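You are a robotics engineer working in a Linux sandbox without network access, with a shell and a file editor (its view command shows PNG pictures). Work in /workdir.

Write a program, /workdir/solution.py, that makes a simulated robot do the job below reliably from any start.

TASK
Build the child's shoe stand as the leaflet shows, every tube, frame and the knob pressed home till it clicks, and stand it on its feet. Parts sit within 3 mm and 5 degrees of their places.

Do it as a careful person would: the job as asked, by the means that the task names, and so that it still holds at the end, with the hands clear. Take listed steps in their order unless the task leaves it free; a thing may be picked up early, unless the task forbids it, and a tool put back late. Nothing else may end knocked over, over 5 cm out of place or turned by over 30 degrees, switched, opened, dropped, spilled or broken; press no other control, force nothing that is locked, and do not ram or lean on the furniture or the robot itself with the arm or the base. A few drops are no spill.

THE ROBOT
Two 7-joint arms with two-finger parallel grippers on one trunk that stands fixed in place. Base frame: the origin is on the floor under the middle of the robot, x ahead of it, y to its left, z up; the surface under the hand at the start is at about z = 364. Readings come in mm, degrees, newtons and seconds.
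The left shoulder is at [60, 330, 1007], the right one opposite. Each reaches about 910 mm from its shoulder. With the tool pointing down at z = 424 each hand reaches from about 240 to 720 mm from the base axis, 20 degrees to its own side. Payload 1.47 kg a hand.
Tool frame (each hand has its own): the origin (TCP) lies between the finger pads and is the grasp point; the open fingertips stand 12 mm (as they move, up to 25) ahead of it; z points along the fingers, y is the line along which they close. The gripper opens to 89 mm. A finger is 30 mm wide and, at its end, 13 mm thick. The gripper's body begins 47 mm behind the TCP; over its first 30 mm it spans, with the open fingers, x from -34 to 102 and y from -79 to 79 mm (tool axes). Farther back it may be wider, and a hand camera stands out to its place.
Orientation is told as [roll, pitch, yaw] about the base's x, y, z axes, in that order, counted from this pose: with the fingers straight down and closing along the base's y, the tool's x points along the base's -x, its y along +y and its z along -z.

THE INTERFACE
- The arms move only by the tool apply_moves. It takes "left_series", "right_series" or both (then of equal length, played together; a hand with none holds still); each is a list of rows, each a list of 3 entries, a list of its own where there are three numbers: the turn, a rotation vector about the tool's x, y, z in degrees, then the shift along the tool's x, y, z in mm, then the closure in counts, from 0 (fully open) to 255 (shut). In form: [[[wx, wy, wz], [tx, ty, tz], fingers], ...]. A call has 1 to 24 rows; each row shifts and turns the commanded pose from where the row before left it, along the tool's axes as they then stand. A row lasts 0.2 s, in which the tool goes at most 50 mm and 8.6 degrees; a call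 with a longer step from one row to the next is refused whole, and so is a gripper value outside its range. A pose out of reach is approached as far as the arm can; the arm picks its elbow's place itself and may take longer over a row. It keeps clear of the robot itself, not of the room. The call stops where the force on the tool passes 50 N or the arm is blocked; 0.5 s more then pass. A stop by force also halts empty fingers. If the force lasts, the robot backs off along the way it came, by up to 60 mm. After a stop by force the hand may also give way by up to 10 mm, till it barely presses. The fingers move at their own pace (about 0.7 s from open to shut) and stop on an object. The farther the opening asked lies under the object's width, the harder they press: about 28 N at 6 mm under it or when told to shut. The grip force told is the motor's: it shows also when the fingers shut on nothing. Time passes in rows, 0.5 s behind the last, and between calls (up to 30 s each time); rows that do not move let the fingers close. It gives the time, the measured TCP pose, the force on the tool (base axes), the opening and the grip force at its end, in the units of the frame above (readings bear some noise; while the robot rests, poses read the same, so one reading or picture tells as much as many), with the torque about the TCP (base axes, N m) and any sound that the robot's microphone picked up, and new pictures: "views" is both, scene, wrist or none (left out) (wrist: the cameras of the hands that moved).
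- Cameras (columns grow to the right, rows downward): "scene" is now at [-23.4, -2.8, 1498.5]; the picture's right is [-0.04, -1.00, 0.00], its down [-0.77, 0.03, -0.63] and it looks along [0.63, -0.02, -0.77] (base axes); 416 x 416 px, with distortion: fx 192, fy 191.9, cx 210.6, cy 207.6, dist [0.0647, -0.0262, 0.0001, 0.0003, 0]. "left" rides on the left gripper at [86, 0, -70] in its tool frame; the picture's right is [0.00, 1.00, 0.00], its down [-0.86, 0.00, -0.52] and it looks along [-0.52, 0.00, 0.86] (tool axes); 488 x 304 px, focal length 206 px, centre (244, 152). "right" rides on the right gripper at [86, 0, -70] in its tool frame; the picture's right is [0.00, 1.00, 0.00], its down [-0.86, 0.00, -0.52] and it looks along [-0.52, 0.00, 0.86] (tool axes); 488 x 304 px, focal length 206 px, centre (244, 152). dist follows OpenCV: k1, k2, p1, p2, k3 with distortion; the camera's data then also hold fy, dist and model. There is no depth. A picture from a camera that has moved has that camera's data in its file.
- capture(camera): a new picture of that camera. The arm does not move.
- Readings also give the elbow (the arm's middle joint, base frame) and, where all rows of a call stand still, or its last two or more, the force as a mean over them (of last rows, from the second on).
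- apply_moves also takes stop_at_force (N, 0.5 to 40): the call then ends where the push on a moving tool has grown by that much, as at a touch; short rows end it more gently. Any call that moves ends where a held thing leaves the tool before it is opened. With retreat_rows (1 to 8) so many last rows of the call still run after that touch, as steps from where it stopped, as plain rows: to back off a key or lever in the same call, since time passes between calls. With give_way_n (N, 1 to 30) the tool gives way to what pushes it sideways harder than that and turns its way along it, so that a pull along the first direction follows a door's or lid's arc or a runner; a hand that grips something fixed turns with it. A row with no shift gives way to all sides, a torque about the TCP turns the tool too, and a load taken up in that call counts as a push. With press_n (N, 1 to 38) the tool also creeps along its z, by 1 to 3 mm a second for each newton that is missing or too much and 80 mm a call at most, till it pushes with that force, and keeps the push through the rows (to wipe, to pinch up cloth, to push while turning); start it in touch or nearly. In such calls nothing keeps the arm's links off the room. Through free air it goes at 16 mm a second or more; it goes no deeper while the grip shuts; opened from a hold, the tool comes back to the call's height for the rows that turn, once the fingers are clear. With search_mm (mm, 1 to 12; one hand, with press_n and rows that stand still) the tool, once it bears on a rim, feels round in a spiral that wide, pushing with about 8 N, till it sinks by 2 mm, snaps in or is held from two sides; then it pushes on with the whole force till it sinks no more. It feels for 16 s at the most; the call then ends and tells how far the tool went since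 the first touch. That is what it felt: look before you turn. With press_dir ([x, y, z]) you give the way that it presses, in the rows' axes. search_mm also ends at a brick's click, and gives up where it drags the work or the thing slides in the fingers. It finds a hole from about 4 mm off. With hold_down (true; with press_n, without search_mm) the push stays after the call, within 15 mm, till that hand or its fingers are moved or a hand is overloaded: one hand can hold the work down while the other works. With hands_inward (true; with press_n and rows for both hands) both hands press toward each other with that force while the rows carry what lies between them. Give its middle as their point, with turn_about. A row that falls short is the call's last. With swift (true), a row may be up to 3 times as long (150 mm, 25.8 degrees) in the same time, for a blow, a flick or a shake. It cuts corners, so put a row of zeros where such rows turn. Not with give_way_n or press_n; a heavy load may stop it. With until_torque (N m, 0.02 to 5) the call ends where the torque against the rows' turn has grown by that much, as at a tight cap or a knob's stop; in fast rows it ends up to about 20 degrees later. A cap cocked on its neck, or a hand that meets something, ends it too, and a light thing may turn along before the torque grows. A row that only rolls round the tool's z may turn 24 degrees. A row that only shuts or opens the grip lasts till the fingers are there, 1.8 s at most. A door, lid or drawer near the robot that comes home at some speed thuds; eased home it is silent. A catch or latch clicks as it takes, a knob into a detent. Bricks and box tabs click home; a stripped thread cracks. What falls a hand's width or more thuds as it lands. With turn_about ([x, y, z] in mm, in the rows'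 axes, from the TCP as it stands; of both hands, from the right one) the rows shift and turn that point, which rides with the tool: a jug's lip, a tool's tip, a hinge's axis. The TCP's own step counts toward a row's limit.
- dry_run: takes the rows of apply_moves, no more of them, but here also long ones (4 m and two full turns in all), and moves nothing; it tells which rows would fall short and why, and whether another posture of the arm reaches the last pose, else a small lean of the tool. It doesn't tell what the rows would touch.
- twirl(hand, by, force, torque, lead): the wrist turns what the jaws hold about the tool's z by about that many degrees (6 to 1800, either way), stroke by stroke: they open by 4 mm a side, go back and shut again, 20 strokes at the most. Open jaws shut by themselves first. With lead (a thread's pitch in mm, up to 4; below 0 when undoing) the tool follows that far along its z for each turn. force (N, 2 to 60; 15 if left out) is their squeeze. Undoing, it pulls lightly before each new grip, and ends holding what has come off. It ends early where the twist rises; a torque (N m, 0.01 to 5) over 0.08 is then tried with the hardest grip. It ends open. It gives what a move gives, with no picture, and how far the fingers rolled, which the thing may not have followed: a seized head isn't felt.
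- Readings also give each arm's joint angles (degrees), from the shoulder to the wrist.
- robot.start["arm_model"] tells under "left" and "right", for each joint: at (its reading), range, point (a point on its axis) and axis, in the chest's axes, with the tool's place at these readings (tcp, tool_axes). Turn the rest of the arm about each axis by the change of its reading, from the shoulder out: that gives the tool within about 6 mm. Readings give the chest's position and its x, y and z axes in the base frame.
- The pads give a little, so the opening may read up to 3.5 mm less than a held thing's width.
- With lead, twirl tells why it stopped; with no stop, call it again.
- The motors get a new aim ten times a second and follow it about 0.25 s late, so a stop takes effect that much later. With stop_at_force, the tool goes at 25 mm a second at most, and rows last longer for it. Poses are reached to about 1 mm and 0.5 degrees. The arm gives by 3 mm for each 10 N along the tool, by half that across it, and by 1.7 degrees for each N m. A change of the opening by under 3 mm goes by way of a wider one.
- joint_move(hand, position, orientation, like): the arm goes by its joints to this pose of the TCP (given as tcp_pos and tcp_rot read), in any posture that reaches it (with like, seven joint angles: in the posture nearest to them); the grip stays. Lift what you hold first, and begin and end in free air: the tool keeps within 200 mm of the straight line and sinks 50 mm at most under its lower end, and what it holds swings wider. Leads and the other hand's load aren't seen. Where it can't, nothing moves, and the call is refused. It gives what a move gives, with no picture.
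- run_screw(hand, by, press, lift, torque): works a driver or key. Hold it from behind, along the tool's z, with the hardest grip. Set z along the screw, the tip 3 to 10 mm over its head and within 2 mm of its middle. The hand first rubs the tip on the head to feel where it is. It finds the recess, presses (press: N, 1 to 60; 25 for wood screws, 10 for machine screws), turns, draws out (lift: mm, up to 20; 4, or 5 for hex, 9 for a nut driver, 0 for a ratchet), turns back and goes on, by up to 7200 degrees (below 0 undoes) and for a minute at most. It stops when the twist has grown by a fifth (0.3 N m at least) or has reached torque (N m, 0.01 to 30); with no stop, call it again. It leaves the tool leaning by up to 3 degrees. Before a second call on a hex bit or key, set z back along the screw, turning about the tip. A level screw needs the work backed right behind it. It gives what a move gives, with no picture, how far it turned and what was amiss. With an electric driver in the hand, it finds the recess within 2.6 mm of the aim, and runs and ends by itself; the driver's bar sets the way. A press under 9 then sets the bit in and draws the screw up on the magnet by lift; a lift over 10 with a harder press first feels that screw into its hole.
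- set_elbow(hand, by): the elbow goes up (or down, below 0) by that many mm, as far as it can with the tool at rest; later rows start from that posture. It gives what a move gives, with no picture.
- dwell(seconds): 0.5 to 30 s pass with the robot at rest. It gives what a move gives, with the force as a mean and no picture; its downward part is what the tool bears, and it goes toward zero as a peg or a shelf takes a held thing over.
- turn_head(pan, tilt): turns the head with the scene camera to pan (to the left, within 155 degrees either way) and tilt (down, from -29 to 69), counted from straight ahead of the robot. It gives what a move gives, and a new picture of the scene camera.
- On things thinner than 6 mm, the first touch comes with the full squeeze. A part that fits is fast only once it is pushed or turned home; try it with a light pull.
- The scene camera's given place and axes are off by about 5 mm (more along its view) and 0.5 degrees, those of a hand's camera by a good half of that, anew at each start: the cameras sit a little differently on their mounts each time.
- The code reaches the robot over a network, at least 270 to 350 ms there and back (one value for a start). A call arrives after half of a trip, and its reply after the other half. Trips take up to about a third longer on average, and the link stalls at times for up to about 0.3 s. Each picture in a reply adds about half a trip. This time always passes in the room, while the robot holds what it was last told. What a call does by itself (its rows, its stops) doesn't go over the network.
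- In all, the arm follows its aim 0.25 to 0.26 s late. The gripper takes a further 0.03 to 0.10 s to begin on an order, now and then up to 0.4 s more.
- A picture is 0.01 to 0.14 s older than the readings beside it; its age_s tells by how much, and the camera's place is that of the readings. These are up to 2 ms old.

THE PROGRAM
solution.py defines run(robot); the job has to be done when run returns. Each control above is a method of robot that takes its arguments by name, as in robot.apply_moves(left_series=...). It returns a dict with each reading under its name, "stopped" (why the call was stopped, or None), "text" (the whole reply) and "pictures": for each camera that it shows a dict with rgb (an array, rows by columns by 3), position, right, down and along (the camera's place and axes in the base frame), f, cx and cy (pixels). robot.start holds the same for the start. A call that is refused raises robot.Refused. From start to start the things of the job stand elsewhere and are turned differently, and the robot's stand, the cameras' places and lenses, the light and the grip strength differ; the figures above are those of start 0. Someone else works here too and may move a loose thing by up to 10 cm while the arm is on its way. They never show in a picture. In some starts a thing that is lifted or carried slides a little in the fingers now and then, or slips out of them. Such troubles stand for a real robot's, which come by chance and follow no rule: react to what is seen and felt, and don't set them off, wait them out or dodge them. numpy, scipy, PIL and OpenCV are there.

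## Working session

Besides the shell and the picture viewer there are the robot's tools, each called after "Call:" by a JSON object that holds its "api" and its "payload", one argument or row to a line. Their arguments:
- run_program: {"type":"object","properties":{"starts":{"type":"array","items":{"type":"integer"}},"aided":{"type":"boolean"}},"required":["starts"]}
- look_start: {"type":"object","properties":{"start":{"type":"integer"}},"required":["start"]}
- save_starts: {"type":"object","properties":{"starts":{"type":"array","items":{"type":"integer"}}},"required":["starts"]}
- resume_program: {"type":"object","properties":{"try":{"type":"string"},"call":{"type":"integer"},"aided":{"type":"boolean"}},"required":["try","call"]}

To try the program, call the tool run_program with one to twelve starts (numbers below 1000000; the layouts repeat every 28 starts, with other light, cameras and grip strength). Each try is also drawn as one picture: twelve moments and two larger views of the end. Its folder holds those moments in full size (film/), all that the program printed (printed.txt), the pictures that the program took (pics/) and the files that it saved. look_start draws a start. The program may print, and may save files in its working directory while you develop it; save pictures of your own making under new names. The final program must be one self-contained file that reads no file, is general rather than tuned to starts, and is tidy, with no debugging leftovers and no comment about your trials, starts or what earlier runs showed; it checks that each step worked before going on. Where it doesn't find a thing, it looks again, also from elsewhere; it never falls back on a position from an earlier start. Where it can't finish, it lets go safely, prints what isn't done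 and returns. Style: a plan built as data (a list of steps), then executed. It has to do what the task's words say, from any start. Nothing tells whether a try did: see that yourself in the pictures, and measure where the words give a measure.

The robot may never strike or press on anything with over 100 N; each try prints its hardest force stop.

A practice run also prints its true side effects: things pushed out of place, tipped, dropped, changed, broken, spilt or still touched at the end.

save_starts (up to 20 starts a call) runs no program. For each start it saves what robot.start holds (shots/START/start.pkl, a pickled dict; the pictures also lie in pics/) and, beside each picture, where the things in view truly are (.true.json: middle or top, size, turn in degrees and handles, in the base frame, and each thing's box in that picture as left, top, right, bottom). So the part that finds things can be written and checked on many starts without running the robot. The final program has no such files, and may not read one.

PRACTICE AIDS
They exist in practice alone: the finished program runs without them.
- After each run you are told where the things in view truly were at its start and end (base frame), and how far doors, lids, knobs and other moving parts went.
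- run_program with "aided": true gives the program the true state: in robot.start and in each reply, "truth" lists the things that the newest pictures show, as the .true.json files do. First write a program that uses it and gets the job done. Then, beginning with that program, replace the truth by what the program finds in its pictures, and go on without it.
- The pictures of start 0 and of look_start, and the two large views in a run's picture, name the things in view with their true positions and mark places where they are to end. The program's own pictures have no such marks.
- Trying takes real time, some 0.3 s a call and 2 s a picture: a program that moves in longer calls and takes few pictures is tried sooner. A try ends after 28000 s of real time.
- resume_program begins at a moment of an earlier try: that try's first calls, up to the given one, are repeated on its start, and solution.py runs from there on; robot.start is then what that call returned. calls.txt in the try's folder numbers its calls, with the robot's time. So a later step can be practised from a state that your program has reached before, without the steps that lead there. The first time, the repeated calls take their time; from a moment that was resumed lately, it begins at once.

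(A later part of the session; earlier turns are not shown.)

```bash
cd /workdir; wc -l src/*.py dev/*.py; cat src/a_core.py src/b_parts.py
```

```text
  107 src/a_core.py
   71 src/b_parts.py
  228 src/c_vision.py
  149 src/d_plan.py
  120 src/e_arm.py
  238 src/f_job.py
  109 dev/ba.py
   54 dev/base.py
   32 dev/geo.py
   15 dev/lay.py
   22 dev/lib.py
   13 dev/show.py
   14 dev/t1.py
   27 dev/t2.py
   22 dev/wrap.py
 1221 total
"""Builds the child's shoe stand and stands it on its feet.

The stand is built lying down, apex toward the robot, between the two parts boards:
blue frame, five tubes, white frame, five tubes, red frame, knob. It is then raised
by its handrail. Lengths are in mm, angles in degrees, poses are 4 x 4 matrices.
"""
import itertools

import cv2
import numpy as np
from scipy.spatial.transform import Rotation


class Trouble(Exception):
    """A step did not work."""


# ------------------------------------------------------------------ geometry

def rigid(rotation=None, place=(0, 0, 0)):
    pose = np.eye(4)
    if rotation is not None:
        pose[:3, :3] = rotation
    pose[:3, 3] = place
    return pose


def turn(vector):
    return Rotation.from_rotvec(np.asarray(vector, float), degrees=True).as_matrix()


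def turn_of(rotation):
    return Rotation.from_matrix(rotation[:3, :3]).as_rotvec(degrees=True)


def flat(x, y, z, yaw):
    return rigid(turn([0, 0, yaw]), [x, y, z])


def shifted(pose, x=0.0, y=0.0, z=0.0):
    return rigid(None, [x, y, z]) @ pose


def inv(pose):
    return rigid(pose[:3, :3].T, -pose[:3, :3].T @ pose[:3, 3])


def apply(pose, points):
    return np.asarray(points, float) @ pose[:3, :3].T + pose[:3, 3]


def norm(vector):
    return float(np.linalg.norm(vector))


def wrap(angle):
    return (angle + 180) % 360 - 180


def heading(vector):
    return float(np.degrees(np.arctan2(vector[1], vector[0])))


def yaw_of(pose):
    return heading(pose[:3, 0])


def lean_of(pose):
    return float(np.degrees(np.arccos(np.clip(pose[2, 2], -1, 1))))


def gap(a, b):
    """Distance and angle between two poses."""
    return norm(a[:3, 3] - b[:3, 3]), norm(turn_of(inv(a) @ b))


def blend(a, b, share):
    return rigid(a[:3, :3] @ turn(share * turn_of(inv(a) @ b)),
                 a[:3, 3] + share * (b[:3, 3] - a[:3, 3]))


def between(poses, step, angle):
    """The way through the poses in short steps, without the first pose."""
    way = []
    for a, b in zip(poses, poses[1:]):
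        distance, turned = gap(a, b)
        count = max(1, int(np.ceil(max(distance / step, turned / angle))))
        way += [blend(a, b, (i + 1) / count) for i in range(count)]
    return way


def tool_at(place, azimuth, tilt):
    """Fingers tilted from straight down toward the azimuth, the camera on top."""
    a, t = np.radians([azimuth, tilt])
    x = np.array([np.cos(t) * np.cos(a), np.cos(t) * np.sin(a), np.sin(t)])
    z = np.array([np.sin(t) * np.cos(a), np.sin(t) * np.sin(a), -np.cos(t)])
    return rigid(np.array([x, np.cross(z, x), z]).T, place)


TOOL_ZERO = np.diag([-1.0, 1.0, -1.0])
MOUNT = rigid(np.array([[0, 1, 0], [-0.855, 0, -0.5186], [-0.5186, 0, 0.855]]).T, [86, 0, -70])


def tool_looking(target, distance, azimuth, tilt):
    """The tool pose whose camera has the target in the middle of its picture."""
    tool = tool_at([0, 0, 0], azimuth, tilt)
    return shifted(tool, *(np.asarray(target, float) - apply(tool @ MOUNT, [0, 0, distance])))


# ------------------------------------------------------------------ the parts
# A frame's own axes: x from the feet to the apex, z up from its underside.

TABLE_GUESS = 740.0
SOCKETS = np.array([[-80, 48], [-80, -48], [35, 48], [35, -48], [110, 0]], float)
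APEX = 4
FOOT, KNEE, RAIL, BAR = -125.0, 70.0, 78.0, 11.6
TUBE_LENGTH, SOCKET_DEPTH = 140.0, 12.0
SHELF, HANDRAIL = 13.0, 18.0
BAR_HEIGHT = {"blue": 13.0, "white": 13.0, "red": 17.5}
BOSS_HEIGHT = {"blue": 20.0, "white": 30.0, "red": 18.0}
LEVEL = {"blue": 0.0, "white": 136.0, "red": 282.0, "knob": 300.0}
BOARD_HEIGHT, HOLE_PITCH, HOLE_ROW, HOLE_FLOOR = 27.0, 47.0, 30.0, 5.0
KNOB_HEIGHT = 30.0
BARS = [((FOOT, s * RAIL), (KNEE + 2, s * RAIL)) for s in (1, -1)] \
    + [((KNEE, s * RAIL), (110, 0)) for s in (1, -1)] \
    + [((u, -RAIL), (u, RAIL)) for u in (-80, 35)]


def bar(a, b, width, low, high):
    a, b = np.array(a, float), np.array(b, float)
    side = np.array([a[1] - b[1], b[0] - a[0]]) * width / 2 / norm(b - a)
    return np.array([[*q, z] for z in (low, high) for q in (a + side, b + side, b - side, a - side)])


def drum(middle, radius, low, high, corners=24):
    angles = np.arange(corners) * 2 * np.pi / corners
    return np.array([[middle[0] + radius * np.cos(a), middle[1] + radius * np.sin(a), z]
                     for z in (low, high) for a in angles])


class Shape:
    """Convex pieces: those whose outline is traced, and those that only hide edges."""

    def __init__(self, colour, traced, hiding=(), top=0.0):
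        self.colour, self.traced, self.hiding, self.top = colour, list(traced), list(hiding), top
        self.pieces = self.traced + self.hiding


def frame_shape(colour):
    high, boss = BAR_HEIGHT[colour], BOSS_HEIGHT[colour]
    radii = [12.0] * 4 + [14.5]
    if colour == "white":       # only its top faces stand out from the table
        return Shape(colour, [bar(a, b, BAR, high, high) for a, b in BARS]
                     + [drum(s, r, boss - 0.5, boss - 0.5) for s, r in zip(SOCKETS, radii)],
                     [drum(s, r - 0.6, 0, boss - 1) for s, r in zip(SOCKETS, radii)], high)
    peg = [drum(SOCKETS[APEX], 4.5, boss, boss + 11)] if colour == "red" else []
    return Shape(colour, [bar(a, b, BAR, 0.5, high) for a, b in BARS]
                 + [drum(s, r, 0.5, boss - 0.5) for s, r in zip(SOCKETS, radii)], peg, high)


SHAPES = {colour: frame_shape(colour) for colour in BAR_HEIGHT}
SHAPES["board"] = Shape("wood", [bar((-119.8, 0), (119.8, 0), 119.6, 0.5, BOARD_HEIGHT - 0.5)],
                        top=BOARD_HEIGHT)
SHAPES["knob"] = Shape("pale", [drum((0, 0), 14, 24, KNOB_HEIGHT - 0.5), drum((0, 0), 9.5, 0, 24)],
                       top=KNOB_HEIGHT)


def finger_pieces(opening):
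    """The fingers and their links in the tool frame, with some margin."""
    pieces = []
    for side in (1, -1):
        inner = max(opening / 2 - 2, 0)
        tip = 26 - 11 * (opening / 89) ** 2
        for boxes in ([(17, inner, inner + 13, tip), (18, inner, inner + 22, -20)],
                      [(20, inner, inner + 27, -17), (22, inner * 0.6, inner * 0.6 + 62, -52)]):
            pieces.append(np.array([[x, side * y, z] for half, near, far, z in boxes
                                    for x in (half, -half) for y in (near, far)]))
    return pieces
```

```bash
cd /workdir; cat src/c_vision.py
```

```text
# ------------------------------------------------------------------ vision

class View:
    """One picture, with its camera's geometry."""

    def __init__(self, picture, eye, opening=None):
        self.eye = eye
        self.rgb = np.asarray(picture["rgb"], np.float32)
        self.height, self.width = self.rgb.shape[:2]
        self.given = rigid(np.array([picture[k] for k in ("right", "down", "along")], float).T,
                           picture["position"])
        self.focal = np.array([picture["f"], picture.get("fy", picture["f"])], float)
        self.centre = np.array([picture["cx"], picture["cy"]], float) - 0.5
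        self.dist = np.array(picture.get("dist", [0, 0]), float)[:2]
        self.opening = opening
        self.maps = {}

    @property
    def camera(self):
        return self.given @ self.eye.error

    @property
    def tool(self):
        return self.given @ inv(MOUNT)

    def project(self, points, camera=None):
        local = apply(inv(self.camera if camera is None else camera), points)
        xy = local[..., :2] / np.maximum(local[..., 2:], 5.0)
        r2 = np.minimum((xy ** 2).sum(-1, keepdims=True), 2.5)
        return np.clip(xy * (1 + self.dist[0] * r2 + self.dist[1] * r2 ** 2) * self.focal
                       + self.centre, -4000, 4000)

    def inside(self, pixels, margin=2):
        return ((pixels >= margin) & (pixels <= [self.width - 1 - margin, self.height - 1 - margin])).all(-1)

    def sample(self, image, pixels):
        pixels = np.asarray(pixels, np.float32)
        grid = pixels.reshape(-1, pixels.shape[-2], 2)
        values = cv2.remap(image, grid[..., 0], grid[..., 1], cv2.INTER_CUBIC, borderMode=cv2.BORDER_REPLICATE)
        return values.reshape(pixels.shape[:-1] + image.shape[2:])

    def mask(self, pieces, scale=1):
        """Where the convex pieces (base frame) lie in the picture."""
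        mask = np.zeros((self.height * scale, self.width * scale), np.uint8)
        for piece in pieces:
            hull = cv2.convexHull(self.project(piece).astype(np.float32))[:, 0]
            cv2.fillConvexPoly(mask, np.round(((hull + 0.5) * scale - 0.5) * 16).astype(np.int32), 1, shift=4)
        return mask

    def hidden(self, blockers=()):
        fingers = [] if self.opening is None else [apply(self.tool, p) for p in finger_pieces(self.opening)]
        return cv2.dilate(self.mask(fingers + list(blockers)), np.ones((5, 5), np.uint8)).astype(np.float32)

    def table_colour(self):
        """The commonest colour where the table top is expected."""
        grid = np.array([[x, y, TABLE_GUESS] for x in range(560, 960, 10) for y in range(-450, 450, 10)])
        pixels = self.project(grid)
        pixels = pixels[self.inside(pixels) & (self.sample(self.hidden(), pixels) < 0.5)]
        if len(pixels) < 100:
            pixels = np.array([[u, v] for u in range(0, self.width, 8) for v in range(0, self.height // 2, 8)])
        colours = self.sample(self.rgb, pixels) + 1
        colour = np.median(colours, 0)
        for _ in range(4):
            off = np.log(np.maximum(colours, 1) / colour)
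            apart = np.ptp(off, axis=1) + 0.15 * abs(off.mean(1))
            colour = np.median(colours[apart <= np.percentile(apart, 40)], 0)
        return np.maximum(colour, 5).astype(np.float32)

    def map(self, colour):
        """How strongly each pixel has this colour, the table counting as neutral."""
        if not self.maps:
            table = self.table_colour()
            if self.eye.tint is None:
                self.eye.tint = table / table.mean()
            r, g, b = cv2.split(cv2.GaussianBlur(self.rgb, (0, 0), 0.6) / (self.eye.tint * table.mean()))
            grey = (r + g + b) / 3
            self.maps = {"blue": b - r, "red": r - 2 * g + b, "wood": g - b, "grey": grey,
                         "white": grey, "pale": b}
        return self.maps[colour]


class Eye:
    """What is learnt about one camera: how it sits on its mount, and its colour cast."""

    def __init__(self):
        self.error = np.eye(4)
        self.tint = None


def nudge(six):
    return rigid(turn(six[3:]), six[:3])


def plan_view(view, colour, z, box, cell):
    """The colour map seen from straight above on the plane z, and where it is valid."""
    x, y = np.meshgrid(np.arange(box[0], box[1], cell), np.arange(box[2], box[3], cell))
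    pixels = view.project(np.stack([x, y, np.full_like(x, z)], -1))
    valid = view.inside(pixels) & (view.sample(view.hidden(), pixels) < 0.5)
    return view.sample(view.map(colour), pixels), valid


def search(view, name, z, box=(420, 1100, -750, 750), count=3):
    """Rough poses (score, pose) of a part that lies flat on the plane z, the best first."""
    shape, cell = SHAPES[name], 2.0 if name == "knob" else 4.0
    half = 13 if name == "knob" else 42
    pad = half * cell
    wide = (box[0] - pad, box[1] + pad, box[2] - pad, box[3] + pad)
    image, valid = plan_view(view, shape.colour, z + shape.top, wide, cell)
    if name in ("white", "knob"):
        image = np.clip(image - 1, 0, 0.5)
    else:
        image = np.clip(image, 0, 0.25 if name == "board" else 0.5)
    image = (image * valid).astype(np.float32)
    found = []
    for yaw in {"knob": [0], "board": range(-180, 0, 5)}.get(name, range(-180, 180, 5)):
        fine = np.zeros(((2 * half + 1) * 4,) * 2, np.uint8)
        for piece in shape.traced:
            corners = (apply(flat(0, 0, 0, yaw), piece)[:, :2] / cell + half + 0.5) * 4
            cv2.fillConvexPoly(fine, cv2.convexHull(np.round(corners - 0.5).astype(np.int32)), 255)
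        body = cv2.resize(fine, (2 * half + 1,) * 2, interpolation=cv2.INTER_AREA).astype(np.float32) / 255
        around = cv2.dilate((body > 0.5).astype(np.uint8), np.ones((11, 11), np.uint8)) * (body < 0.05)
        kernel = (body / body.sum() - around / around.sum()).astype(np.float32)
        score = cv2.matchTemplate(image, kernel, cv2.TM_CCORR)
        for _ in range(2):
            _, best, _, (i, j) = cv2.minMaxLoc(score)
            found.append((best, flat(box[0] + i * cell, box[2] + j * cell, z, yaw)))
            cv2.circle(score, (i, j), int(half * 0.7), -1.0, -1)
    distinct = []
    for score, pose in sorted(found, key=lambda item: -item[0]):
        if all(gap(pose, other)[0] > half * cell * 0.5 or (name != "board" and gap(pose, other)[1] > 25)
               for _, other in distinct):
            distinct.append((score, pose))
    return distinct[:count]


def outline(view, shape, pose, hidden):
    """Points of the shape's outline (own axes) that the view should show, with their normals."""
    points, normals = [], []
    for piece in shape.traced:
        pixels = view.project(apply(pose, piece))
        hull = cv2.convexHull(pixels.astype(np.float32), returnPoints=False)[:, 0]
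        middle = pixels[hull].mean(0)
        for a, b in zip(hull, np.roll(hull, -1)):
            edge = pixels[b] - pixels[a]
            if norm(edge) > 0.3:
                normal = np.array([edge[1], -edge[0]]) / norm(edge)
                count = int(np.clip(norm(edge) / 2.5, 1, 150))
                shares = (np.arange(count)[:, None] + 0.5) / count
                points.append(piece[a] + shares * (piece[b] - piece[a]))
                normals.append(np.tile(normal * np.sign(normal @ (pixels[a] - middle)), (count, 1)))
    if not points:
        return np.zeros((0, 3)), np.zeros((0, 2))
    points, normals = np.vstack(points), np.vstack(normals)
    pixels = view.project(apply(pose, points))
    keep = view.inside(pixels, 5) & (view.sample(hidden, pixels) < 0.5)
    keep &= apply(inv(view.camera) @ pose, points)[:, 2] > 25
    own = view.mask([apply(pose, piece) for piece in shape.pieces], 3)
    for out in (1.0, 2.5, 4.0):
        cells = np.clip(((pixels + out * normals + 0.5) * 3).astype(int), 0, [own.shape[1] - 1, own.shape[0] - 1])
        keep &= own[cells[:, 1], cells[:, 0]] == 0
    return points[keep], normals[keep]


class Trace:
    """The edges found in a view near a shape's expected outline."""

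    def __init__(self, view, shape, pose, hidden, span):
        points, normals = outline(view, shape, pose, hidden)
        self.view, self.expected = view, len(points)
        self.points, self.normals, self.pixels = points[:0], normals[:0], normals[:0]
        if len(points) < 8:
            return
        pixels = view.project(apply(pose, points))
        offsets = np.arange(-span - 1, span + 1.01, 0.25)
        profile = view.sample(view.map(shape.colour), pixels[:, None] + normals[:, None] * offsets[None, :, None])
        drop, offsets = profile[:, :-6] - profile[:, 6:], offsets[3:-3]
        best = (drop * (1 - 0.3 * (offsets / (span + 1)) ** 2)).argmax(1)
        inner, rows = np.clip(best, 1, len(offsets) - 2), np.arange(len(best))
        a, b, c = drop[rows, inner - 1], drop[rows, inner], drop[rows, inner + 1]
        at = offsets[inner] + np.clip(0.125 * (a - c) / np.minimum(a - 2 * b + c, -1e-9), -0.4, 0.4)
        keep = (best == inner) & (b > max(0.25 * np.percentile(b, 70), 0.025))
        self.points, self.normals = points[keep], normals[keep]
        self.pixels = (pixels + normals * at[:, None])[keep]

    def errors(self, pose, camera=None):
        return ((self.view.project(apply(pose, self.points), camera) - self.pixels) * self.normals).sum(1)


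def solve(errors, spread, rounds=3):
    """Robust least squares for parameters that are expected within their spread of zero."""
    spread = np.asarray(spread, float)
    x = np.zeros(len(spread))
    first = errors(x)
    slopes = np.array([(errors(step) - first) / 0.01 for step in 0.01 * np.eye(len(x))]).T
    for _ in range(rounds * 2):
        now = first + slopes @ x
        weight = 1 / (1 + (now / max(0.5, 2 * np.median(abs(now)))) ** 2)
        x = -np.linalg.solve(slopes.T @ (slopes * weight[:, None]) + np.diag(2 / spread ** 2),
                             slopes.T @ (first * weight))
    return x


FLAT = (30, 30, 1e-3, 1e-3, 1e-3, 10)
ROUND = (30, 30, 1e-3, 1e-3, 1e-3, 1e-3)
FREE = (20, 20, 20, 8, 8, 8)


class Fit:
    """A shape's pose refined on the edges in one or more views."""

    def __init__(self, views, name, pose, freedom=FLAT, blockers=(), spans=(7, 5, 3, 2)):
        shape = SHAPES[name]
        hidden = [view.hidden(blockers) for view in views]
        self.count = self.share = 0
        for span in spans:
            self.pose = pose
            self.traces = [Trace(view, shape, pose, mask, span) for view, mask in zip(views, hidden)]
            if sum(len(trace.points) for trace in self.traces) < 12:
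                return
            pose = pose @ nudge(solve(lambda x: self.errors(self.pose @ nudge(x)), freedom))
        self.pose = pose
        self.count = int((abs(self.errors(pose)) < 1.0).sum())
        self.share = self.count / sum(trace.expected for trace in self.traces)

    def errors(self, pose):
        return np.concatenate([trace.errors(pose) for trace in self.traces])
```

```bash
cd /workdir; cat src/d_plan.py src/e_arm.py
```

```text
# ------------------------------------------------------------------ reach and room

SHOULDER = {"left": np.array([60.0, 330.0, 1007.0]), "right": np.array([60.0, -330.0, 1007.0])}
SIDE = {"left": 1, "right": -1}
WRIST_BACK, WRIST_OFFSET, WRIST_REACH = 247.0, 76.0, 638.0
FINGER_TIP, FINGER_HALF = 24.5, 15.0


def outward(hand, place):
    """The direction from a shoulder to a place, seen from above."""
    return heading(np.asarray(place)[:2] - SHOULDER[hand][:2])


def spare_reach(hand, tool):
    """How much farther the arm could stretch; below zero where the pose is not reached."""
    axis = tool[:3, 2]
    span = SHOULDER[hand] - (tool[:3, 3] - WRIST_BACK * axis)
    along = span @ axis
    spare = WRIST_REACH - np.hypot(along, norm(span - along * axis) - WRIST_OFFSET)
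    facing = abs(wrap(heading(tool[:3, 1]) + 90 - outward(hand, tool[:3, 3])))
    return float(min(spare, 3 * (140 - facing)))


def hand_balls(opening):
    """The gripper and wrist as balls (x, y, z, radius) in the tool frame."""
    half = opening / 2
    balls = [(0, 0, -82, 36), (0, 0, -125, 45), (0, 0, -170, 48), (0, 0, -215, 50), (0, 0, -250, 50),
             (-76, 0, -247, 52), (84, 0, -76, 26), (50, 0, -85, 25)]
    for s in (1, -1):
        balls += [(x, s * (half + 5), z, 7) for x in (-9, 9) for z in (17, 2, -13)]
        balls += [(0, s * (half + 14), -30, 16), (0, s * (half / 2 + 36), -58, 20), (0, s * 26, -85, 34)]
    return np.array(balls, float)


def frame_balls(colour):
    balls = [(*(np.array(a) + t * (np.array(b) - np.array(a))), 8, 8)
             for a, b in BARS for t in np.linspace(0.02, 0.98, 12)]
    balls += [(*s, z, 13) for s in SOCKETS for z in {13, max(13, BOSS_HEIGHT[colour] - 12)}]
    return np.array(balls, float)


def box(pose, size):
    """A box that stands on the origin of the pose."""
    return pose @ rigid(None, [0, 0, size[2] / 2]), np.array(size, float) / 2


def frame_boxes(colour, pose):
    boxes = [box(pose @ flat(*(np.add(a, b) / 2), 0, heading(np.subtract(b, a))),
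                 (norm(np.subtract(b, a)), BAR, BAR_HEIGHT[colour])) for a, b in BARS]
    return boxes + [box(pose @ flat(*s, 0, 0), (25, 25, BOSS_HEIGHT[colour])) for s in SOCKETS]


def box_corners(item):
    return apply(item[0], item[1] * np.array(list(itertools.product((1, -1), repeat=3))))


def room(poses, balls, boxes):
    """The least gap between the balls, taken through the poses, and the boxes (40 at most)."""
    poses = np.array(poses)
    middles = (poses[:, None, :3, :3] @ balls[None, :, :3, None])[..., 0] + poses[:, None, :3, 3]
    middles, radii = middles.reshape(-1, 3), np.tile(balls[:, 3], len(poses))
    least = 40.0
    for pose, half in boxes:
        near = abs(middles[:, 2] - pose[2, 3]) < abs(pose[2, :3]) @ half + radii + least
        if near.any():
            out = abs((middles[near] - pose[:3, 3]) @ pose[:3, :3]) - half
            distance = np.sqrt((np.maximum(out, 0) ** 2).sum(1)) + np.minimum(out.max(1), 0)
            least = min(least, float((distance - radii[near]).min()))
    return least


def bar_grasp(place, direction, tilt, clearance=2.0):
    """The tool, in a frame's axes, with its fingertips astride a bar and just off the table."""
    t = np.radians(tilt)
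    ahead = FINGER_TIP * np.sin(t) - FINGER_HALF * np.cos(t) * min(tilt / 35, 1)
    along = np.array([np.cos(np.radians(direction)), np.sin(np.radians(direction))])
    return tool_at([*(np.array(place) - ahead * along),
                    FINGER_TIP * np.cos(t) + FINGER_HALF * np.sin(t) + clearance], direction, tilt)


def frame_grasps():
    """(cost, tool in the frame's axes); those near the frame's middle cost least."""
    roof = heading([110 - KNEE, -RAIL])
    bars = [(0, (35, 0), 90), (14, (-80, 0), 90), (18, (-15, RAIL), 0), (18, (-15, -RAIL), 0),
            (22, (88, 43), roof), (22, (88, -43), -roof)]
    return [(cost + abs(tilt - 22) * 0.35, bar_grasp(place, direction + back, tilt))
            for cost, place, direction in bars for back in (0, 180) for tilt in range(0, 60, 5)]


BAR_OPENING = 32.0


def carry_ways(hand, start, hover):
    """Ways for a frame from where it lies to just over its place, the simplest first."""
    high = hover[2, 3] - start[2, 3]
    for lift in (50, 170):
        up = shifted(start, z=lift)
        if lift > high:
            yield [start, up, shifted(hover, z=lift - high), hover]
            yield [start, up, flat(*hover[:2, 3], up[2, 3], yaw_of(start)), shifted(hover, z=lift - high), hover]
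    for aside, x in itertools.product((SIDE[hand] * 230, SIDE[hand] * 290, SIDE[hand] * 360, -SIDE[hand] * 250), (0, -70, 60)):
        via = shifted(hover, x=x, y=aside, z=max(10, 75 - high))
        over = shifted(hover, z=max(0, 75 - high))
        for lift in (75, 130, 35):
            up = shifted(start, z=lift)
            yield [start, up, via, over, hover]
            yield [start, up, flat(*via[:2, 3], max(up[2, 3], start[2, 3] + 75), yaw_of(start)), via, over, hover]


def plan_carry(colour, start, goal, boxes, hands=("left", "right"), hover_by=22.0):
    """Yields (hand, grasp, way of the frame) to take a frame to its goal, the best first."""
    hover = shifted(goal, z=hover_by)
    balls, body = hand_balls(BAR_OPENING), frame_balls(colour)
    choices = []
    for hand, (cost, grasp) in itertools.product(hands, frame_grasps()):
        spare = min(spare_reach(hand, pose @ grasp) for pose in
                    (start, shifted(start, z=60), goal, shifted(hover, z=20)))
        if spare > 0:
            choices.append((cost + 0.5 * max(0, 35 - spare), hand, grasp))
    ways = {hand: [[way, between(way[1:], 25, 8), None] for way in carry_ways(hand, start, hover)]
            for hand in {choice[1] for choice in choices}}
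    for _, hand, grasp in sorted(choices, key=lambda item: item[0]):
        if room([shifted(pose, z=z) @ grasp for pose in (start, goal) for z in (0, 30, 60)], balls, boxes) < 3:
            continue
        for entry in ways[hand]:
            way, steps, free = entry
            if free is False or any(spare_reach(hand, pose @ grasp) < 0 for pose in way + steps):
                continue
            if free is None:
                free = entry[2] = (room(between([shifted(start, z=32), way[1]], 15, 8), body, boxes) > 2
                                   and room(steps, body, boxes) > 8)
            if free and room([pose @ grasp for pose in steps], balls, boxes) > 10:
                yield hand, grasp, way
                break


def choose_site(edge, middle, boxes):
    """The blue frame's place: apex toward the robot, near the table's edge, clear of all else."""
    body = frame_balls("blue")
    best = None
    for x, y, yaw in itertools.product((0, 10, 20, 35), range(-90, 91, 10), (180, 172, 188)):
        pose = flat(edge + 135 + x, middle + y, boxes[0][0][2, 3] - boxes[0][1][2], yaw)
        cost = 3 * max(0, 22 - room([pose], body, boxes)) + 0.3 * x + 0.1 * abs(y) \
            + 0.15 * abs(middle + y) + 0.8 * abs(yaw - 180)
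        if best is None or cost < best[0]:
            best = cost, pose
    return best[1]


# ------------------------------------------------------------------ the robot

SHUT = 255


def counts(opening):
    """The closure that gives this opening."""
    return int(np.clip(np.interp(opening, [0, 36.8, 53.8, 89], [255, 150, 100, 0]), 0, SHUT))


class Link:
    """Passes calls to the robot and keeps its latest readings and what it heard."""

    def __init__(self, robot):
        self.robot = robot
        self.state = dict(robot.start)
        self.sounds = []

    def call(self, name, **arguments):
        try:
            reply = getattr(self.robot, name)(**arguments)
        except self.robot.Refused as refusal:
            raise Trouble(f"{name} was refused: {refusal}") from refusal
        self.state.update(reply)
        for line in reply["text"].splitlines():
            if line.startswith("heard"):
                self.sounds.append(line.partition(":")[2].strip())
        return reply

    def snaps(self):
        return sum(sound.count("snap") + sound.count("click") for sound in self.sounds)


class Arm:
    def __init__(self, link, name):
        self.link, self.name, self.side = link, name, SIDE[name]
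        self.eye = Eye()
        self.offset = np.zeros(3)       # the camera's data place the tool better than the readings
        self.closure = 0
        self.aim = self.pose

    def reading(self, what):
        return self.link.state[f"{self.name}_{what}"]

    @property
    def pose(self):
        rotation = Rotation.from_euler("xyz", self.reading("tcp_rot"), degrees=True).as_matrix()
        return rigid(rotation @ TOOL_ZERO, np.array(self.reading("tcp_pos")) + self.offset)

    @property
    def force(self):
        return np.array(self.reading("force"), float)

    @property
    def opening(self):
        return float(self.reading("opening"))

    def rows(self, poses):
        steps = [inv(a) @ b for a, b in zip([self.aim] + poses, poses)]
        return [[turn_of(step).round(4).tolist(), step[:3, 3].round(3).tolist(), self.closure] for step in steps]

    def move(self, *targets, step=40.0, angle=7.5, rest=0, **options):
        """Goes through the poses. Returns why it was stopped, or None."""
        way = between([self.aim, *targets], step, angle)
        way += [way[-1]] * rest
        for first in range(0, len(way), 24):
            part = way[first:first + 24]
            reply = self.link.call("apply_moves", **{f"{self.name}_series": self.rows(part)}, **options)
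            self.aim = part[-1]
            if reply["stopped"]:
                self.aim = self.pose
                return str(reply["stopped"])
        return None

    def go(self, *targets, **options):
        """A move through free air."""
        stopped = self.move(*targets, **options)
        distance, turned = gap(self.pose, targets[-1])
        if stopped or distance > 6 or turned > 3:
            self.aim = self.pose
            raise Trouble(f"the {self.name} arm did not get there ({stopped or 'out of reach'})")

    def settle(self, target, within=0.5):
        """Goes to a pose nearby and works off what is left."""
        self.go(target, step=20)
        for _ in range(3):
            distance, turned = gap(self.pose, target)
            if distance < within and turned < 0.3:
                break
            self.move(self.aim @ inv(self.pose) @ target)

    def can_follow(self, *targets):
        reply = self.link.call("dry_run", **{f"{self.name}_series": self.rows(list(targets))})
        return reply

    def grip(self, closure):
        self.closure = closure
        self.move(self.aim)

    def look(self):
        picture = self.link.call("capture", camera=self.name)["pictures"][self.name]
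        view = View(picture, self.eye, self.opening)
        change = view.tool[:3, 3] - self.pose[:3, 3]
        if norm(self.offset + change) < 4:
            self.offset = self.offset + change
            self.aim = shifted(self.aim, *change)
        return view

    def swing(self, target):
        """Goes by the joints, into the posture with the elbow up."""
        angles = Rotation.from_matrix(target[:3, :3] @ TOOL_ZERO).as_euler("xyz", degrees=True)
        base = -self.side * outward(self.name, target[:3, 3])
        self.link.call("joint_move", hand=self.name, position=(target[:3, 3] - self.offset).tolist(),
                       orientation=angles.tolist(), like=[base, 0, 0, 100, 0, 70, 0])
        self.aim = target if gap(self.pose, target)[0] < 4 else self.pose

    def park(self):
        self.swing(tool_at([470, self.side * 480, 1100], self.side * 20, 20))
```

```bash
cd /workdir; cat src/f_job.py dev/wrap.py dev/lib.py
```

```text
# ------------------------------------------------------------------ the job

def log(*a): print(*[np.round(x,2) if isinstance(x,(float,np.ndarray)) else x for x in a])
def six(T): return np.r_[T[:3,3],Rotation.from_matrix(T[:3,:3]).as_euler('xyz',degrees=True)]

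class Job:
    def __init__(self, robot):
        self.link = Link(robot)
        self.arms = {name: Arm(self.link, name) for name in SIDE}
        self.head = Eye()
        self.table = TABLE_GUESS
        self.edge = None
        self.poses = {}
        self.stock = {}
        self.built = []
        self.tubes = {"blue": set(), "white": set()}

    def boxes(self, without=()):
        boxes = []
        for name, pose in self.poses.items():
            if name in without:
                continue
            if name in SIDE:
                boxes.append(box(pose, (240, 120, BOARD_HEIGHT)))
                boxes += [box(pose @ flat(u, HOLE_ROW, HOLE_FLOOR, 0), (16, 16, TUBE_LENGTH)) for u in self.stock[name]]
            elif name == "knob":
                boxes.append(box(pose, (28, 28, KNOB_HEIGHT)))
            else:
                boxes += frame_boxes(name, pose)
                boxes += [box(self.seat(name, i), (16, 16, TUBE_LENGTH)) for i in self.tubes.get(name, ())]
        return boxes

    def seat(self, colour, socket):
        return self.poses[colour] @ flat(*SOCKETS[socket], BOSS_HEIGHT[colour] - SOCKET_DEPTH, 0)

    def blockers(self, name, pose):
        top = pose[2, 3] + 25
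        return [box_corners(b) for b in self.boxes([name]) if b[0][2, 3] + b[1][2] > top + 10]

    def fit(self, views, name, pose=None, freedom=FLAT, **k):
        pose = self.poses[name] if pose is None else pose
        shape = "board" if name in SIDE else name
        return Fit(views, shape, pose, ROUND if name == "knob" and freedom is FLAT else freedom, self.blockers(name, pose), **k)

    def survey(self):
        for arm in self.arms.values():
            arm.park()
        view = View(self.link.call("turn_head", pan=0, tilt=45)["pictures"]["scene"], self.head)
        for colour in BAR_HEIGHT:
            self.poses[colour] = search(view, colour, self.table)[0][1]
        boards = sorted((pose for _, pose in search(view, "board", self.table, count=2)), key=lambda p: -p[1, 3])
        self.poses["left"], self.poses["right"] = boards
        self.stock = {"left": [94, 47, 0, -47, -94], "right": [-94, -47, 0, 47, 94]}
        middle = (boards[0][:3, 3] + boards[1][:3, 3]) / 2
        for arm in self.arms.values():
            s = arm.side
            views = []
            for (x, y), distance, azimuth, tilt in (((70, 190), 400, 0, 31), ((30, 60), 340, -85, 28), ((30, 150), 340, 55, 25), ((80, 130), 380, -20, 55)):
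                arm.go(tool_looking(middle + [x, s * y, 0], distance, s * azimuth, tilt))
                views.append(arm.look())
                if len(views) == 1:
                    for name in self.poses:
                        p = self.poses[name]
                        if name != 'knob' and s * (p[1, 3] - middle[1]) > -100:
                            found = search(views[0], "board" if name in SIDE else name, self.table, (p[0, 3] - 40, p[0, 3] + 40, p[1, 3] - 40, p[1, 3] + 40))
                            self.poses[name] = found[0][1]
            self.calibrate(arm, views)
            if s < 0:
                p = self.poses["right"]
                found = search(views[0], "knob", self.table + BOARD_HEIGHT, (p[0, 3] - 70, p[0, 3] + 30, p[1, 3] - 130, p[1, 3] + 130))
                self.poses["knob"] = self.fit(views[:1], "knob", found[0][1]).pose
            arm.park()
        self.edge = 510.0
        log({k: np.round(six(v)[[0,1,5]],1).tolist() for k, v in self.poses.items()})

    def calibrate(self, arm, views):
        for spans in ((9, 6, 4), (3, 2)):
            seen = {}
            for name in self.poses:
                fits = [self.fit([view], name, spans=spans) for view in views if name != 'knob']
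                fits = [fit for fit in fits if fit.count > 80 and fit.share > 0.4]
                if len(fits) > 1:
                    seen[name] = fits
            def errors(x):
                return np.concatenate([fit.traces[0].errors(fits[0].pose @ flat(x[6 + 3 * i], x[7 + 3 * i], 0, x[8 + 3 * i]), fit.traces[0].view.camera @ nudge(x[:6]))
                                       for i, fits in enumerate(seen.values()) for fit in fits])
            x = solve(errors, [3, 3, 3, 0.4, 0.4, 0.4] + [10, 10, 5] * len(seen))
            arm.eye.error = arm.eye.error @ nudge(x[:6])
            for i, (name, fits) in enumerate(seen.items()):
                self.poses[name] = fits[0].pose @ flat(x[6 + 3 * i], x[7 + 3 * i], 0, x[8 + 3 * i])
            log('calib', arm.name, six(arm.eye.error), float(np.median(abs(errors(x)))), {k: [(f.count, round(f.share, 2)) for f in v] for k, v in seen.items()})

    def reach_over(self, arm, target, height=None):
        """Moves the empty hand to a pose, over whatever stands between."""
        boxes, balls = self.boxes(), hand_balls(max(arm.opening, 20))
        start = arm.aim
        for rise in (0, 40, 80, 130, 190, 250):
            top = max(min(start[2, 3], target[2, 3]) + rise, 0)
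            way = [start, shifted(start, z=max(0, top - start[2, 3])), shifted(target, z=max(0, top - target[2, 3])), target]
            steps = between(way, 20, 8)
            if room(steps, balls, boxes) > min(12, room([start, target], balls, boxes) - 1):
                break
        arm.go(*way[1:])

    def carry_frame(self, colour, goal):
        boxes = self.boxes([colour])
        hand, grasp, way = next(plan_carry(colour, self.poses[colour], goal, boxes))
        arm = self.arms[hand]
        log('plan', hand, grasp[:3, 3], heading(grasp[:3, 1]) + 90, len(way))
        arm.closure = counts(BAR_OPENING)
        self.reach_over(arm, shifted(self.poses[colour], z=70) @ grasp)
        fit = self.fit([arm.look()], colour)
        log('seen', six(fit.pose), fit.count, fit.share)
        pose = self.poses[colour] = fit.pose
        r = arm.can_follow(pose @ grasp, *[w @ grasp for w in way[1:]]); log({k: v for k, v in r.items() if k not in ('truth', 'pictures')})
        arm.settle(shifted(pose, z=8) @ grasp)
        log(arm.move(shifted(arm.aim, z=-12), step=3, stop_at_force=3), 'touch at', (arm.pose[2, 3] - (pose @ grasp)[2, 3]), arm.force)
        arm.move(shifted(arm.aim, z=2))
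        arm.grip(SHUT)
        log('closed', arm.opening, arm.force, six(inv(pose @ grasp) @ arm.pose))
        held = inv(arm.pose) @ pose
        arm.go(way[1] @ inv(held), step=20)
        fit = self.fit([arm.look()], colour, arm.pose @ held, FREE)
        log('in hand', six(inv(arm.pose @ held) @ fit.pose), fit.count, fit.share, arm.opening)
        arm.go(*[w @ inv(held) for w in between(way[1:], 30, 7)], step=50, angle=8)
        view = arm.look()
        fit = self.fit([view], colour, arm.pose @ held, FREE)
        log('in hand', six(inv(arm.pose @ held) @ fit.pose), fit.count, fit.share, arm.opening)
        held = inv(arm.pose) @ fit.pose
        self.poses[colour] = fit.pose
        if self.built:
            f = self.fit([view], self.built[-1]); log('base', six(inv(self.poses[self.built[-1]]) @ f.pose), f.count, f.share)
            if f.count > 60: goal = shifted(f.pose, z=goal[2, 3] - f.pose[2, 3])
        arm.settle(shifted(goal, z=16 if self.built else 6) @ inv(held))
        n = self.link.snaps()
        for force in ((4, 8, 10, 10) if self.built else (3,)):
            stop = arm.move(shifted(arm.aim, z=-22), step=3, stop_at_force=force)
            log('down', stop, six(inv(goal) @ arm.pose @ held), arm.force, self.link.sounds[-2:], self.link.snaps() - n)
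        arm.grip(counts(BAR_OPENING))
        arm.go(shifted(arm.pose, z=70), step=20)
        self.poses[colour] = goal
        fit = self.fit([arm.look()], colour, goal, FREE)
        log('placed', six(inv(goal) @ fit.pose), fit.count, fit.share)
        self.built.append(colour)
        return arm

    def lay_blue(self):
        middle = (self.poses["left"][1, 3] + self.poses["right"][1, 3]) / 2
        site = choose_site(self.edge, middle, [box(self.poses["left"], (240, 120, 27))] + self.boxes(["blue"]))
        arm = self.carry_frame("blue", site)
        self.poses["blue"] = self.fit([arm.look()], "blue").pose
        if arm.name != 'left': arm.park()

    def press_frame(self, arm, colour):
        arm.grip(SHUT)
        for spot in ((-80, 25), (-80, -25), (35, 25), (35, -25), (97, 26)):
            p = apply(self.poses[colour], [*spot, BAR_HEIGHT[colour]])
            for tilt in range(10, 60, 5):
                tool = tool_at(p, outward(arm.name, p), tilt)
                tool = tool @ rigid(None, [15, 0, -25])
                if spare_reach(arm.name, shifted(tool, z=30)) > 10: break
            arm.go(shifted(tool, z=35)); arm.go(shifted(tool, z=12))
            n = self.link.snaps()
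            stop = arm.move(shifted(tool, z=-12), step=3, stop_at_force=18)
            log('press', spot, tilt, stop, arm.pose[:3, 3] - tool[:3, 3], arm.force, self.link.snaps() - n, self.link.sounds[-1:])
            arm.go(shifted(tool, z=35))

    def fit_frame(self, colour):
        arm = self.carry_frame(colour, shifted(self.poses["blue"], z=LEVEL[colour]))
        self.press_frame(arm, colour)
        if colour == 'white': self.reach_over(arm, tool_at([560, arm.side * 300, 1100], 0, 25)); arm.park()

    def fit_tube(self, colour, hand, socket):
        arm = self.arms[hand]
        u = self.stock[hand][0]
        seat = self.seat(colour, socket)
        up = TUBE_LENGTH - 14
        for tilt in range(25, 65, 5):
            over = tool_at(apply(seat, [0, 0, up + 45]), outward(hand, seat[:3, 3]), tilt)
            if spare_reach(hand, over) > 25: break
        def at_tube():
            board = self.poses[hand]
            return tool_at(apply(board, [u, HOLE_ROW, HOLE_FLOOR + up]), yaw_of(board) + 90, tilt)
        arm.closure = counts(38)
        self.reach_over(arm, shifted(at_tube(), z=60))
        fit = self.fit([arm.look()], hand)
        log('board', six(inv(self.poses[hand]) @ fit.pose)[[0,1,5]], fit.count, fit.share, 'tilt', tilt)
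        self.poses[hand] = fit.pose
        arm.settle(at_tube())
        arm.grip(SHUT)
        self.stock[hand].pop(0)
        via = tool_at([over[0, 3], self.poses[colour][1, 3] + arm.side * 130, over[2, 3]], outward(hand, seat[:3, 3]), tilt)
        z = max(over[2, 3], arm.aim[2, 3] + 50)
        arm.go(shifted(arm.aim, z=50), step=15)
        arm.go(shifted(arm.aim, z=z - arm.aim[2, 3]), shifted(via, z=z - via[2, 3]), over, step=35)
        fit = self.fit([arm.look()], colour)
        log('  base', six(inv(self.poses[colour]) @ fit.pose)[[0,1,5]], fit.count, fit.share, arm.opening)
        change = fit.pose @ inv(self.poses[colour])
        for name in self.built: self.poses[name] = change @ self.poses[name]
        home = rigid(over[:3, :3], apply(self.seat(colour, socket), [0, 0, up]))
        arm.settle(shifted(home, z=17))
        n = self.link.snaps()
        stop = arm.move(shifted(arm.aim, z=-27), step=3, stop_at_force=10)
        log('  in', socket, stop, arm.pose[:3, 3] - home[:3, 3], arm.force, self.link.snaps() - n)
        arm.grip(counts(38))
        arm.go(shifted(arm.pose, z=55), step=25)
        self.tubes[colour].add(socket)

    def fit_knob(self):
        arm = self.arms["right"]
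        seat = self.poses["red"] @ flat(*SOCKETS[APEX], 18, 0)
        tilt = 20
        def at(p, az): return tool_at(p[:3, 3], az, tilt) @ rigid(None, [0, 0, -8])
        arm.closure = counts(55)
        self.reach_over(arm, shifted(at(self.poses["knob"], 0), z=90))
        fit = self.fit([arm.look()], "knob"); log('knob', six(inv(self.poses['knob']) @ fit.pose), fit.count, fit.share)
        arm.settle(shifted(at(fit.pose, 0), z=24))
        arm.grip(SHUT); log(arm.opening)
        home = shifted(at(seat, 25), z=24)
        del self.poses['knob']
        arm.go(shifted(arm.aim, z=60), shifted(home, y=-200, z=30), shifted(home, z=30))
        fit = self.fit([arm.look()], 'red'); log('  base', six(inv(self.poses['red']) @ fit.pose)[[0,1,5]], fit.count, fit.share, arm.opening)
        home = shifted(at(fit.pose @ flat(*SOCKETS[APEX], 18, 0), 25), z=24)
        arm.settle(shifted(home, z=15))
        n = self.link.snaps()
        stop = arm.move(shifted(arm.aim, z=-25), step=3, stop_at_force=12)
        log('  in', stop, arm.pose[:3, 3] - home[:3, 3], arm.force, self.link.snaps() - n)
        arm.grip(counts(55))
        arm.go(shifted(arm.pose, z=45), step=25)
        arm.look()
        arm.go(shifted(arm.pose, y=-250))
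        arm.park()


PLAN = [("survey",), ("lay_blue",)] + [("fit_tube", "blue", "left", i) for i in (0, 1, 2, 3, 4)] + [("fit_frame", "white")] \
    + [("fit_tube", "white", "right", i) for i in (1, 0, 3, 2, 4)] + [("fit_frame", "red"), ("fit_knob",)]

import pickle,time,os
class Rec:
    def __init__(s,robot): s.r=robot; s.log=[]; s.start=robot.start; s.Refused=robot.Refused; s.n=0
    def __getattr__(s,name):
        f=getattr(s.r,name)
        def g(**k):
            s.n+=1
            r=f(**k); s.log.append((s.n,name,k,r))
            if 'heard' in r['text']: print('   #',s.n,[l for l in r['text'].split('\n') if 'heard' in l])
            return r
        return g
def run(robot):
    rec=Rec(robot); job=Job(rec); t0=time.time()
    try:
        for step in PLAN:
            print('==',step,'call',rec.n,'t',job.link.state.get('clock'),round(time.time()-t0))
            pickle.dump({k:v for k,v in job.__dict__.items() if k in('poses','stock','built','tubes','edge','table')}|{'eyes':{h:(a.eye.error,a.eye.tint,a.offset,a.closure) for h,a in job.arms.items()}},open(f'state{rec.n}.pkl','wb'))
            getattr(job,step[0])(*step[1:])
        print('end',rec.n)
        pickle.dump({k:v for k,v in job.__dict__.items() if k in('poses','stock','built','tubes','edge','table')}|{'eyes':{h:(a.eye.error,a.eye.tint,a.offset,a.closure) for h,a in job.arms.items()}},open(f'state{rec.n}.pkl','wb'))
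    finally: pickle.dump(rec.log,open('log.pkl','wb'))
import glob,pickle,json,sys,time
exec(''.join(open(f).read() for f in sorted(glob.glob('/workdir/src/*.py'))))
np.set_printoptions(precision=2,suppress=True,linewidth=200)
def truth0(s):
    th={}
    for c in ('scene','left','right'):
        for t in json.load(open(f'/workdir/shots/{s}/pics/000_{c}.true.json'))['things']: th[(t['name'],tuple(t['centre']))]=t
    return list(th.values())
def xyw(T): return np.array([T[0,3],T[1,3],yaw_of(T)])
def draw(view,items,sc=2,blockers=()):
    im=cv2.resize(view.rgb.astype(np.uint8)[...,::-1],None,fx=sc,fy=sc,interpolation=cv2.INTER_CUBIC).copy()
    h=view.hidden(blockers)
    cs,_=cv2.findContours(cv2.resize(h.astype(np.uint8),None,fx=sc,fy=sc),0,1); cv2.drawContours(im,cs,-1,(255,0,255),1)
    for name,T in items:
        P,N=outline(view,SHAPES[name],T,h)
        for q in view.project(apply(T,P)): cv2.circle(im,tuple(((q+.5)*sc).astype(int)),0,(0,255,0),-1)
    return im
def tile(ims,cols,out='/workdir/dev/a.png'):
    H=max(i.shape[0] for i in ims);W=max(i.shape[1] for i in ims)
    ims=[np.pad(i,((0,H-i.shape[0]),(0,W-i.shape[1]),(0,0))) for i in ims]
    while len(ims)%cols: ims.append(np.zeros((H,W,3),np.uint8))
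    cv2.imwrite(out,np.vstack([np.hstack(ims[i:i+cols]) for i in range(0,len(ims),cols)]))
```

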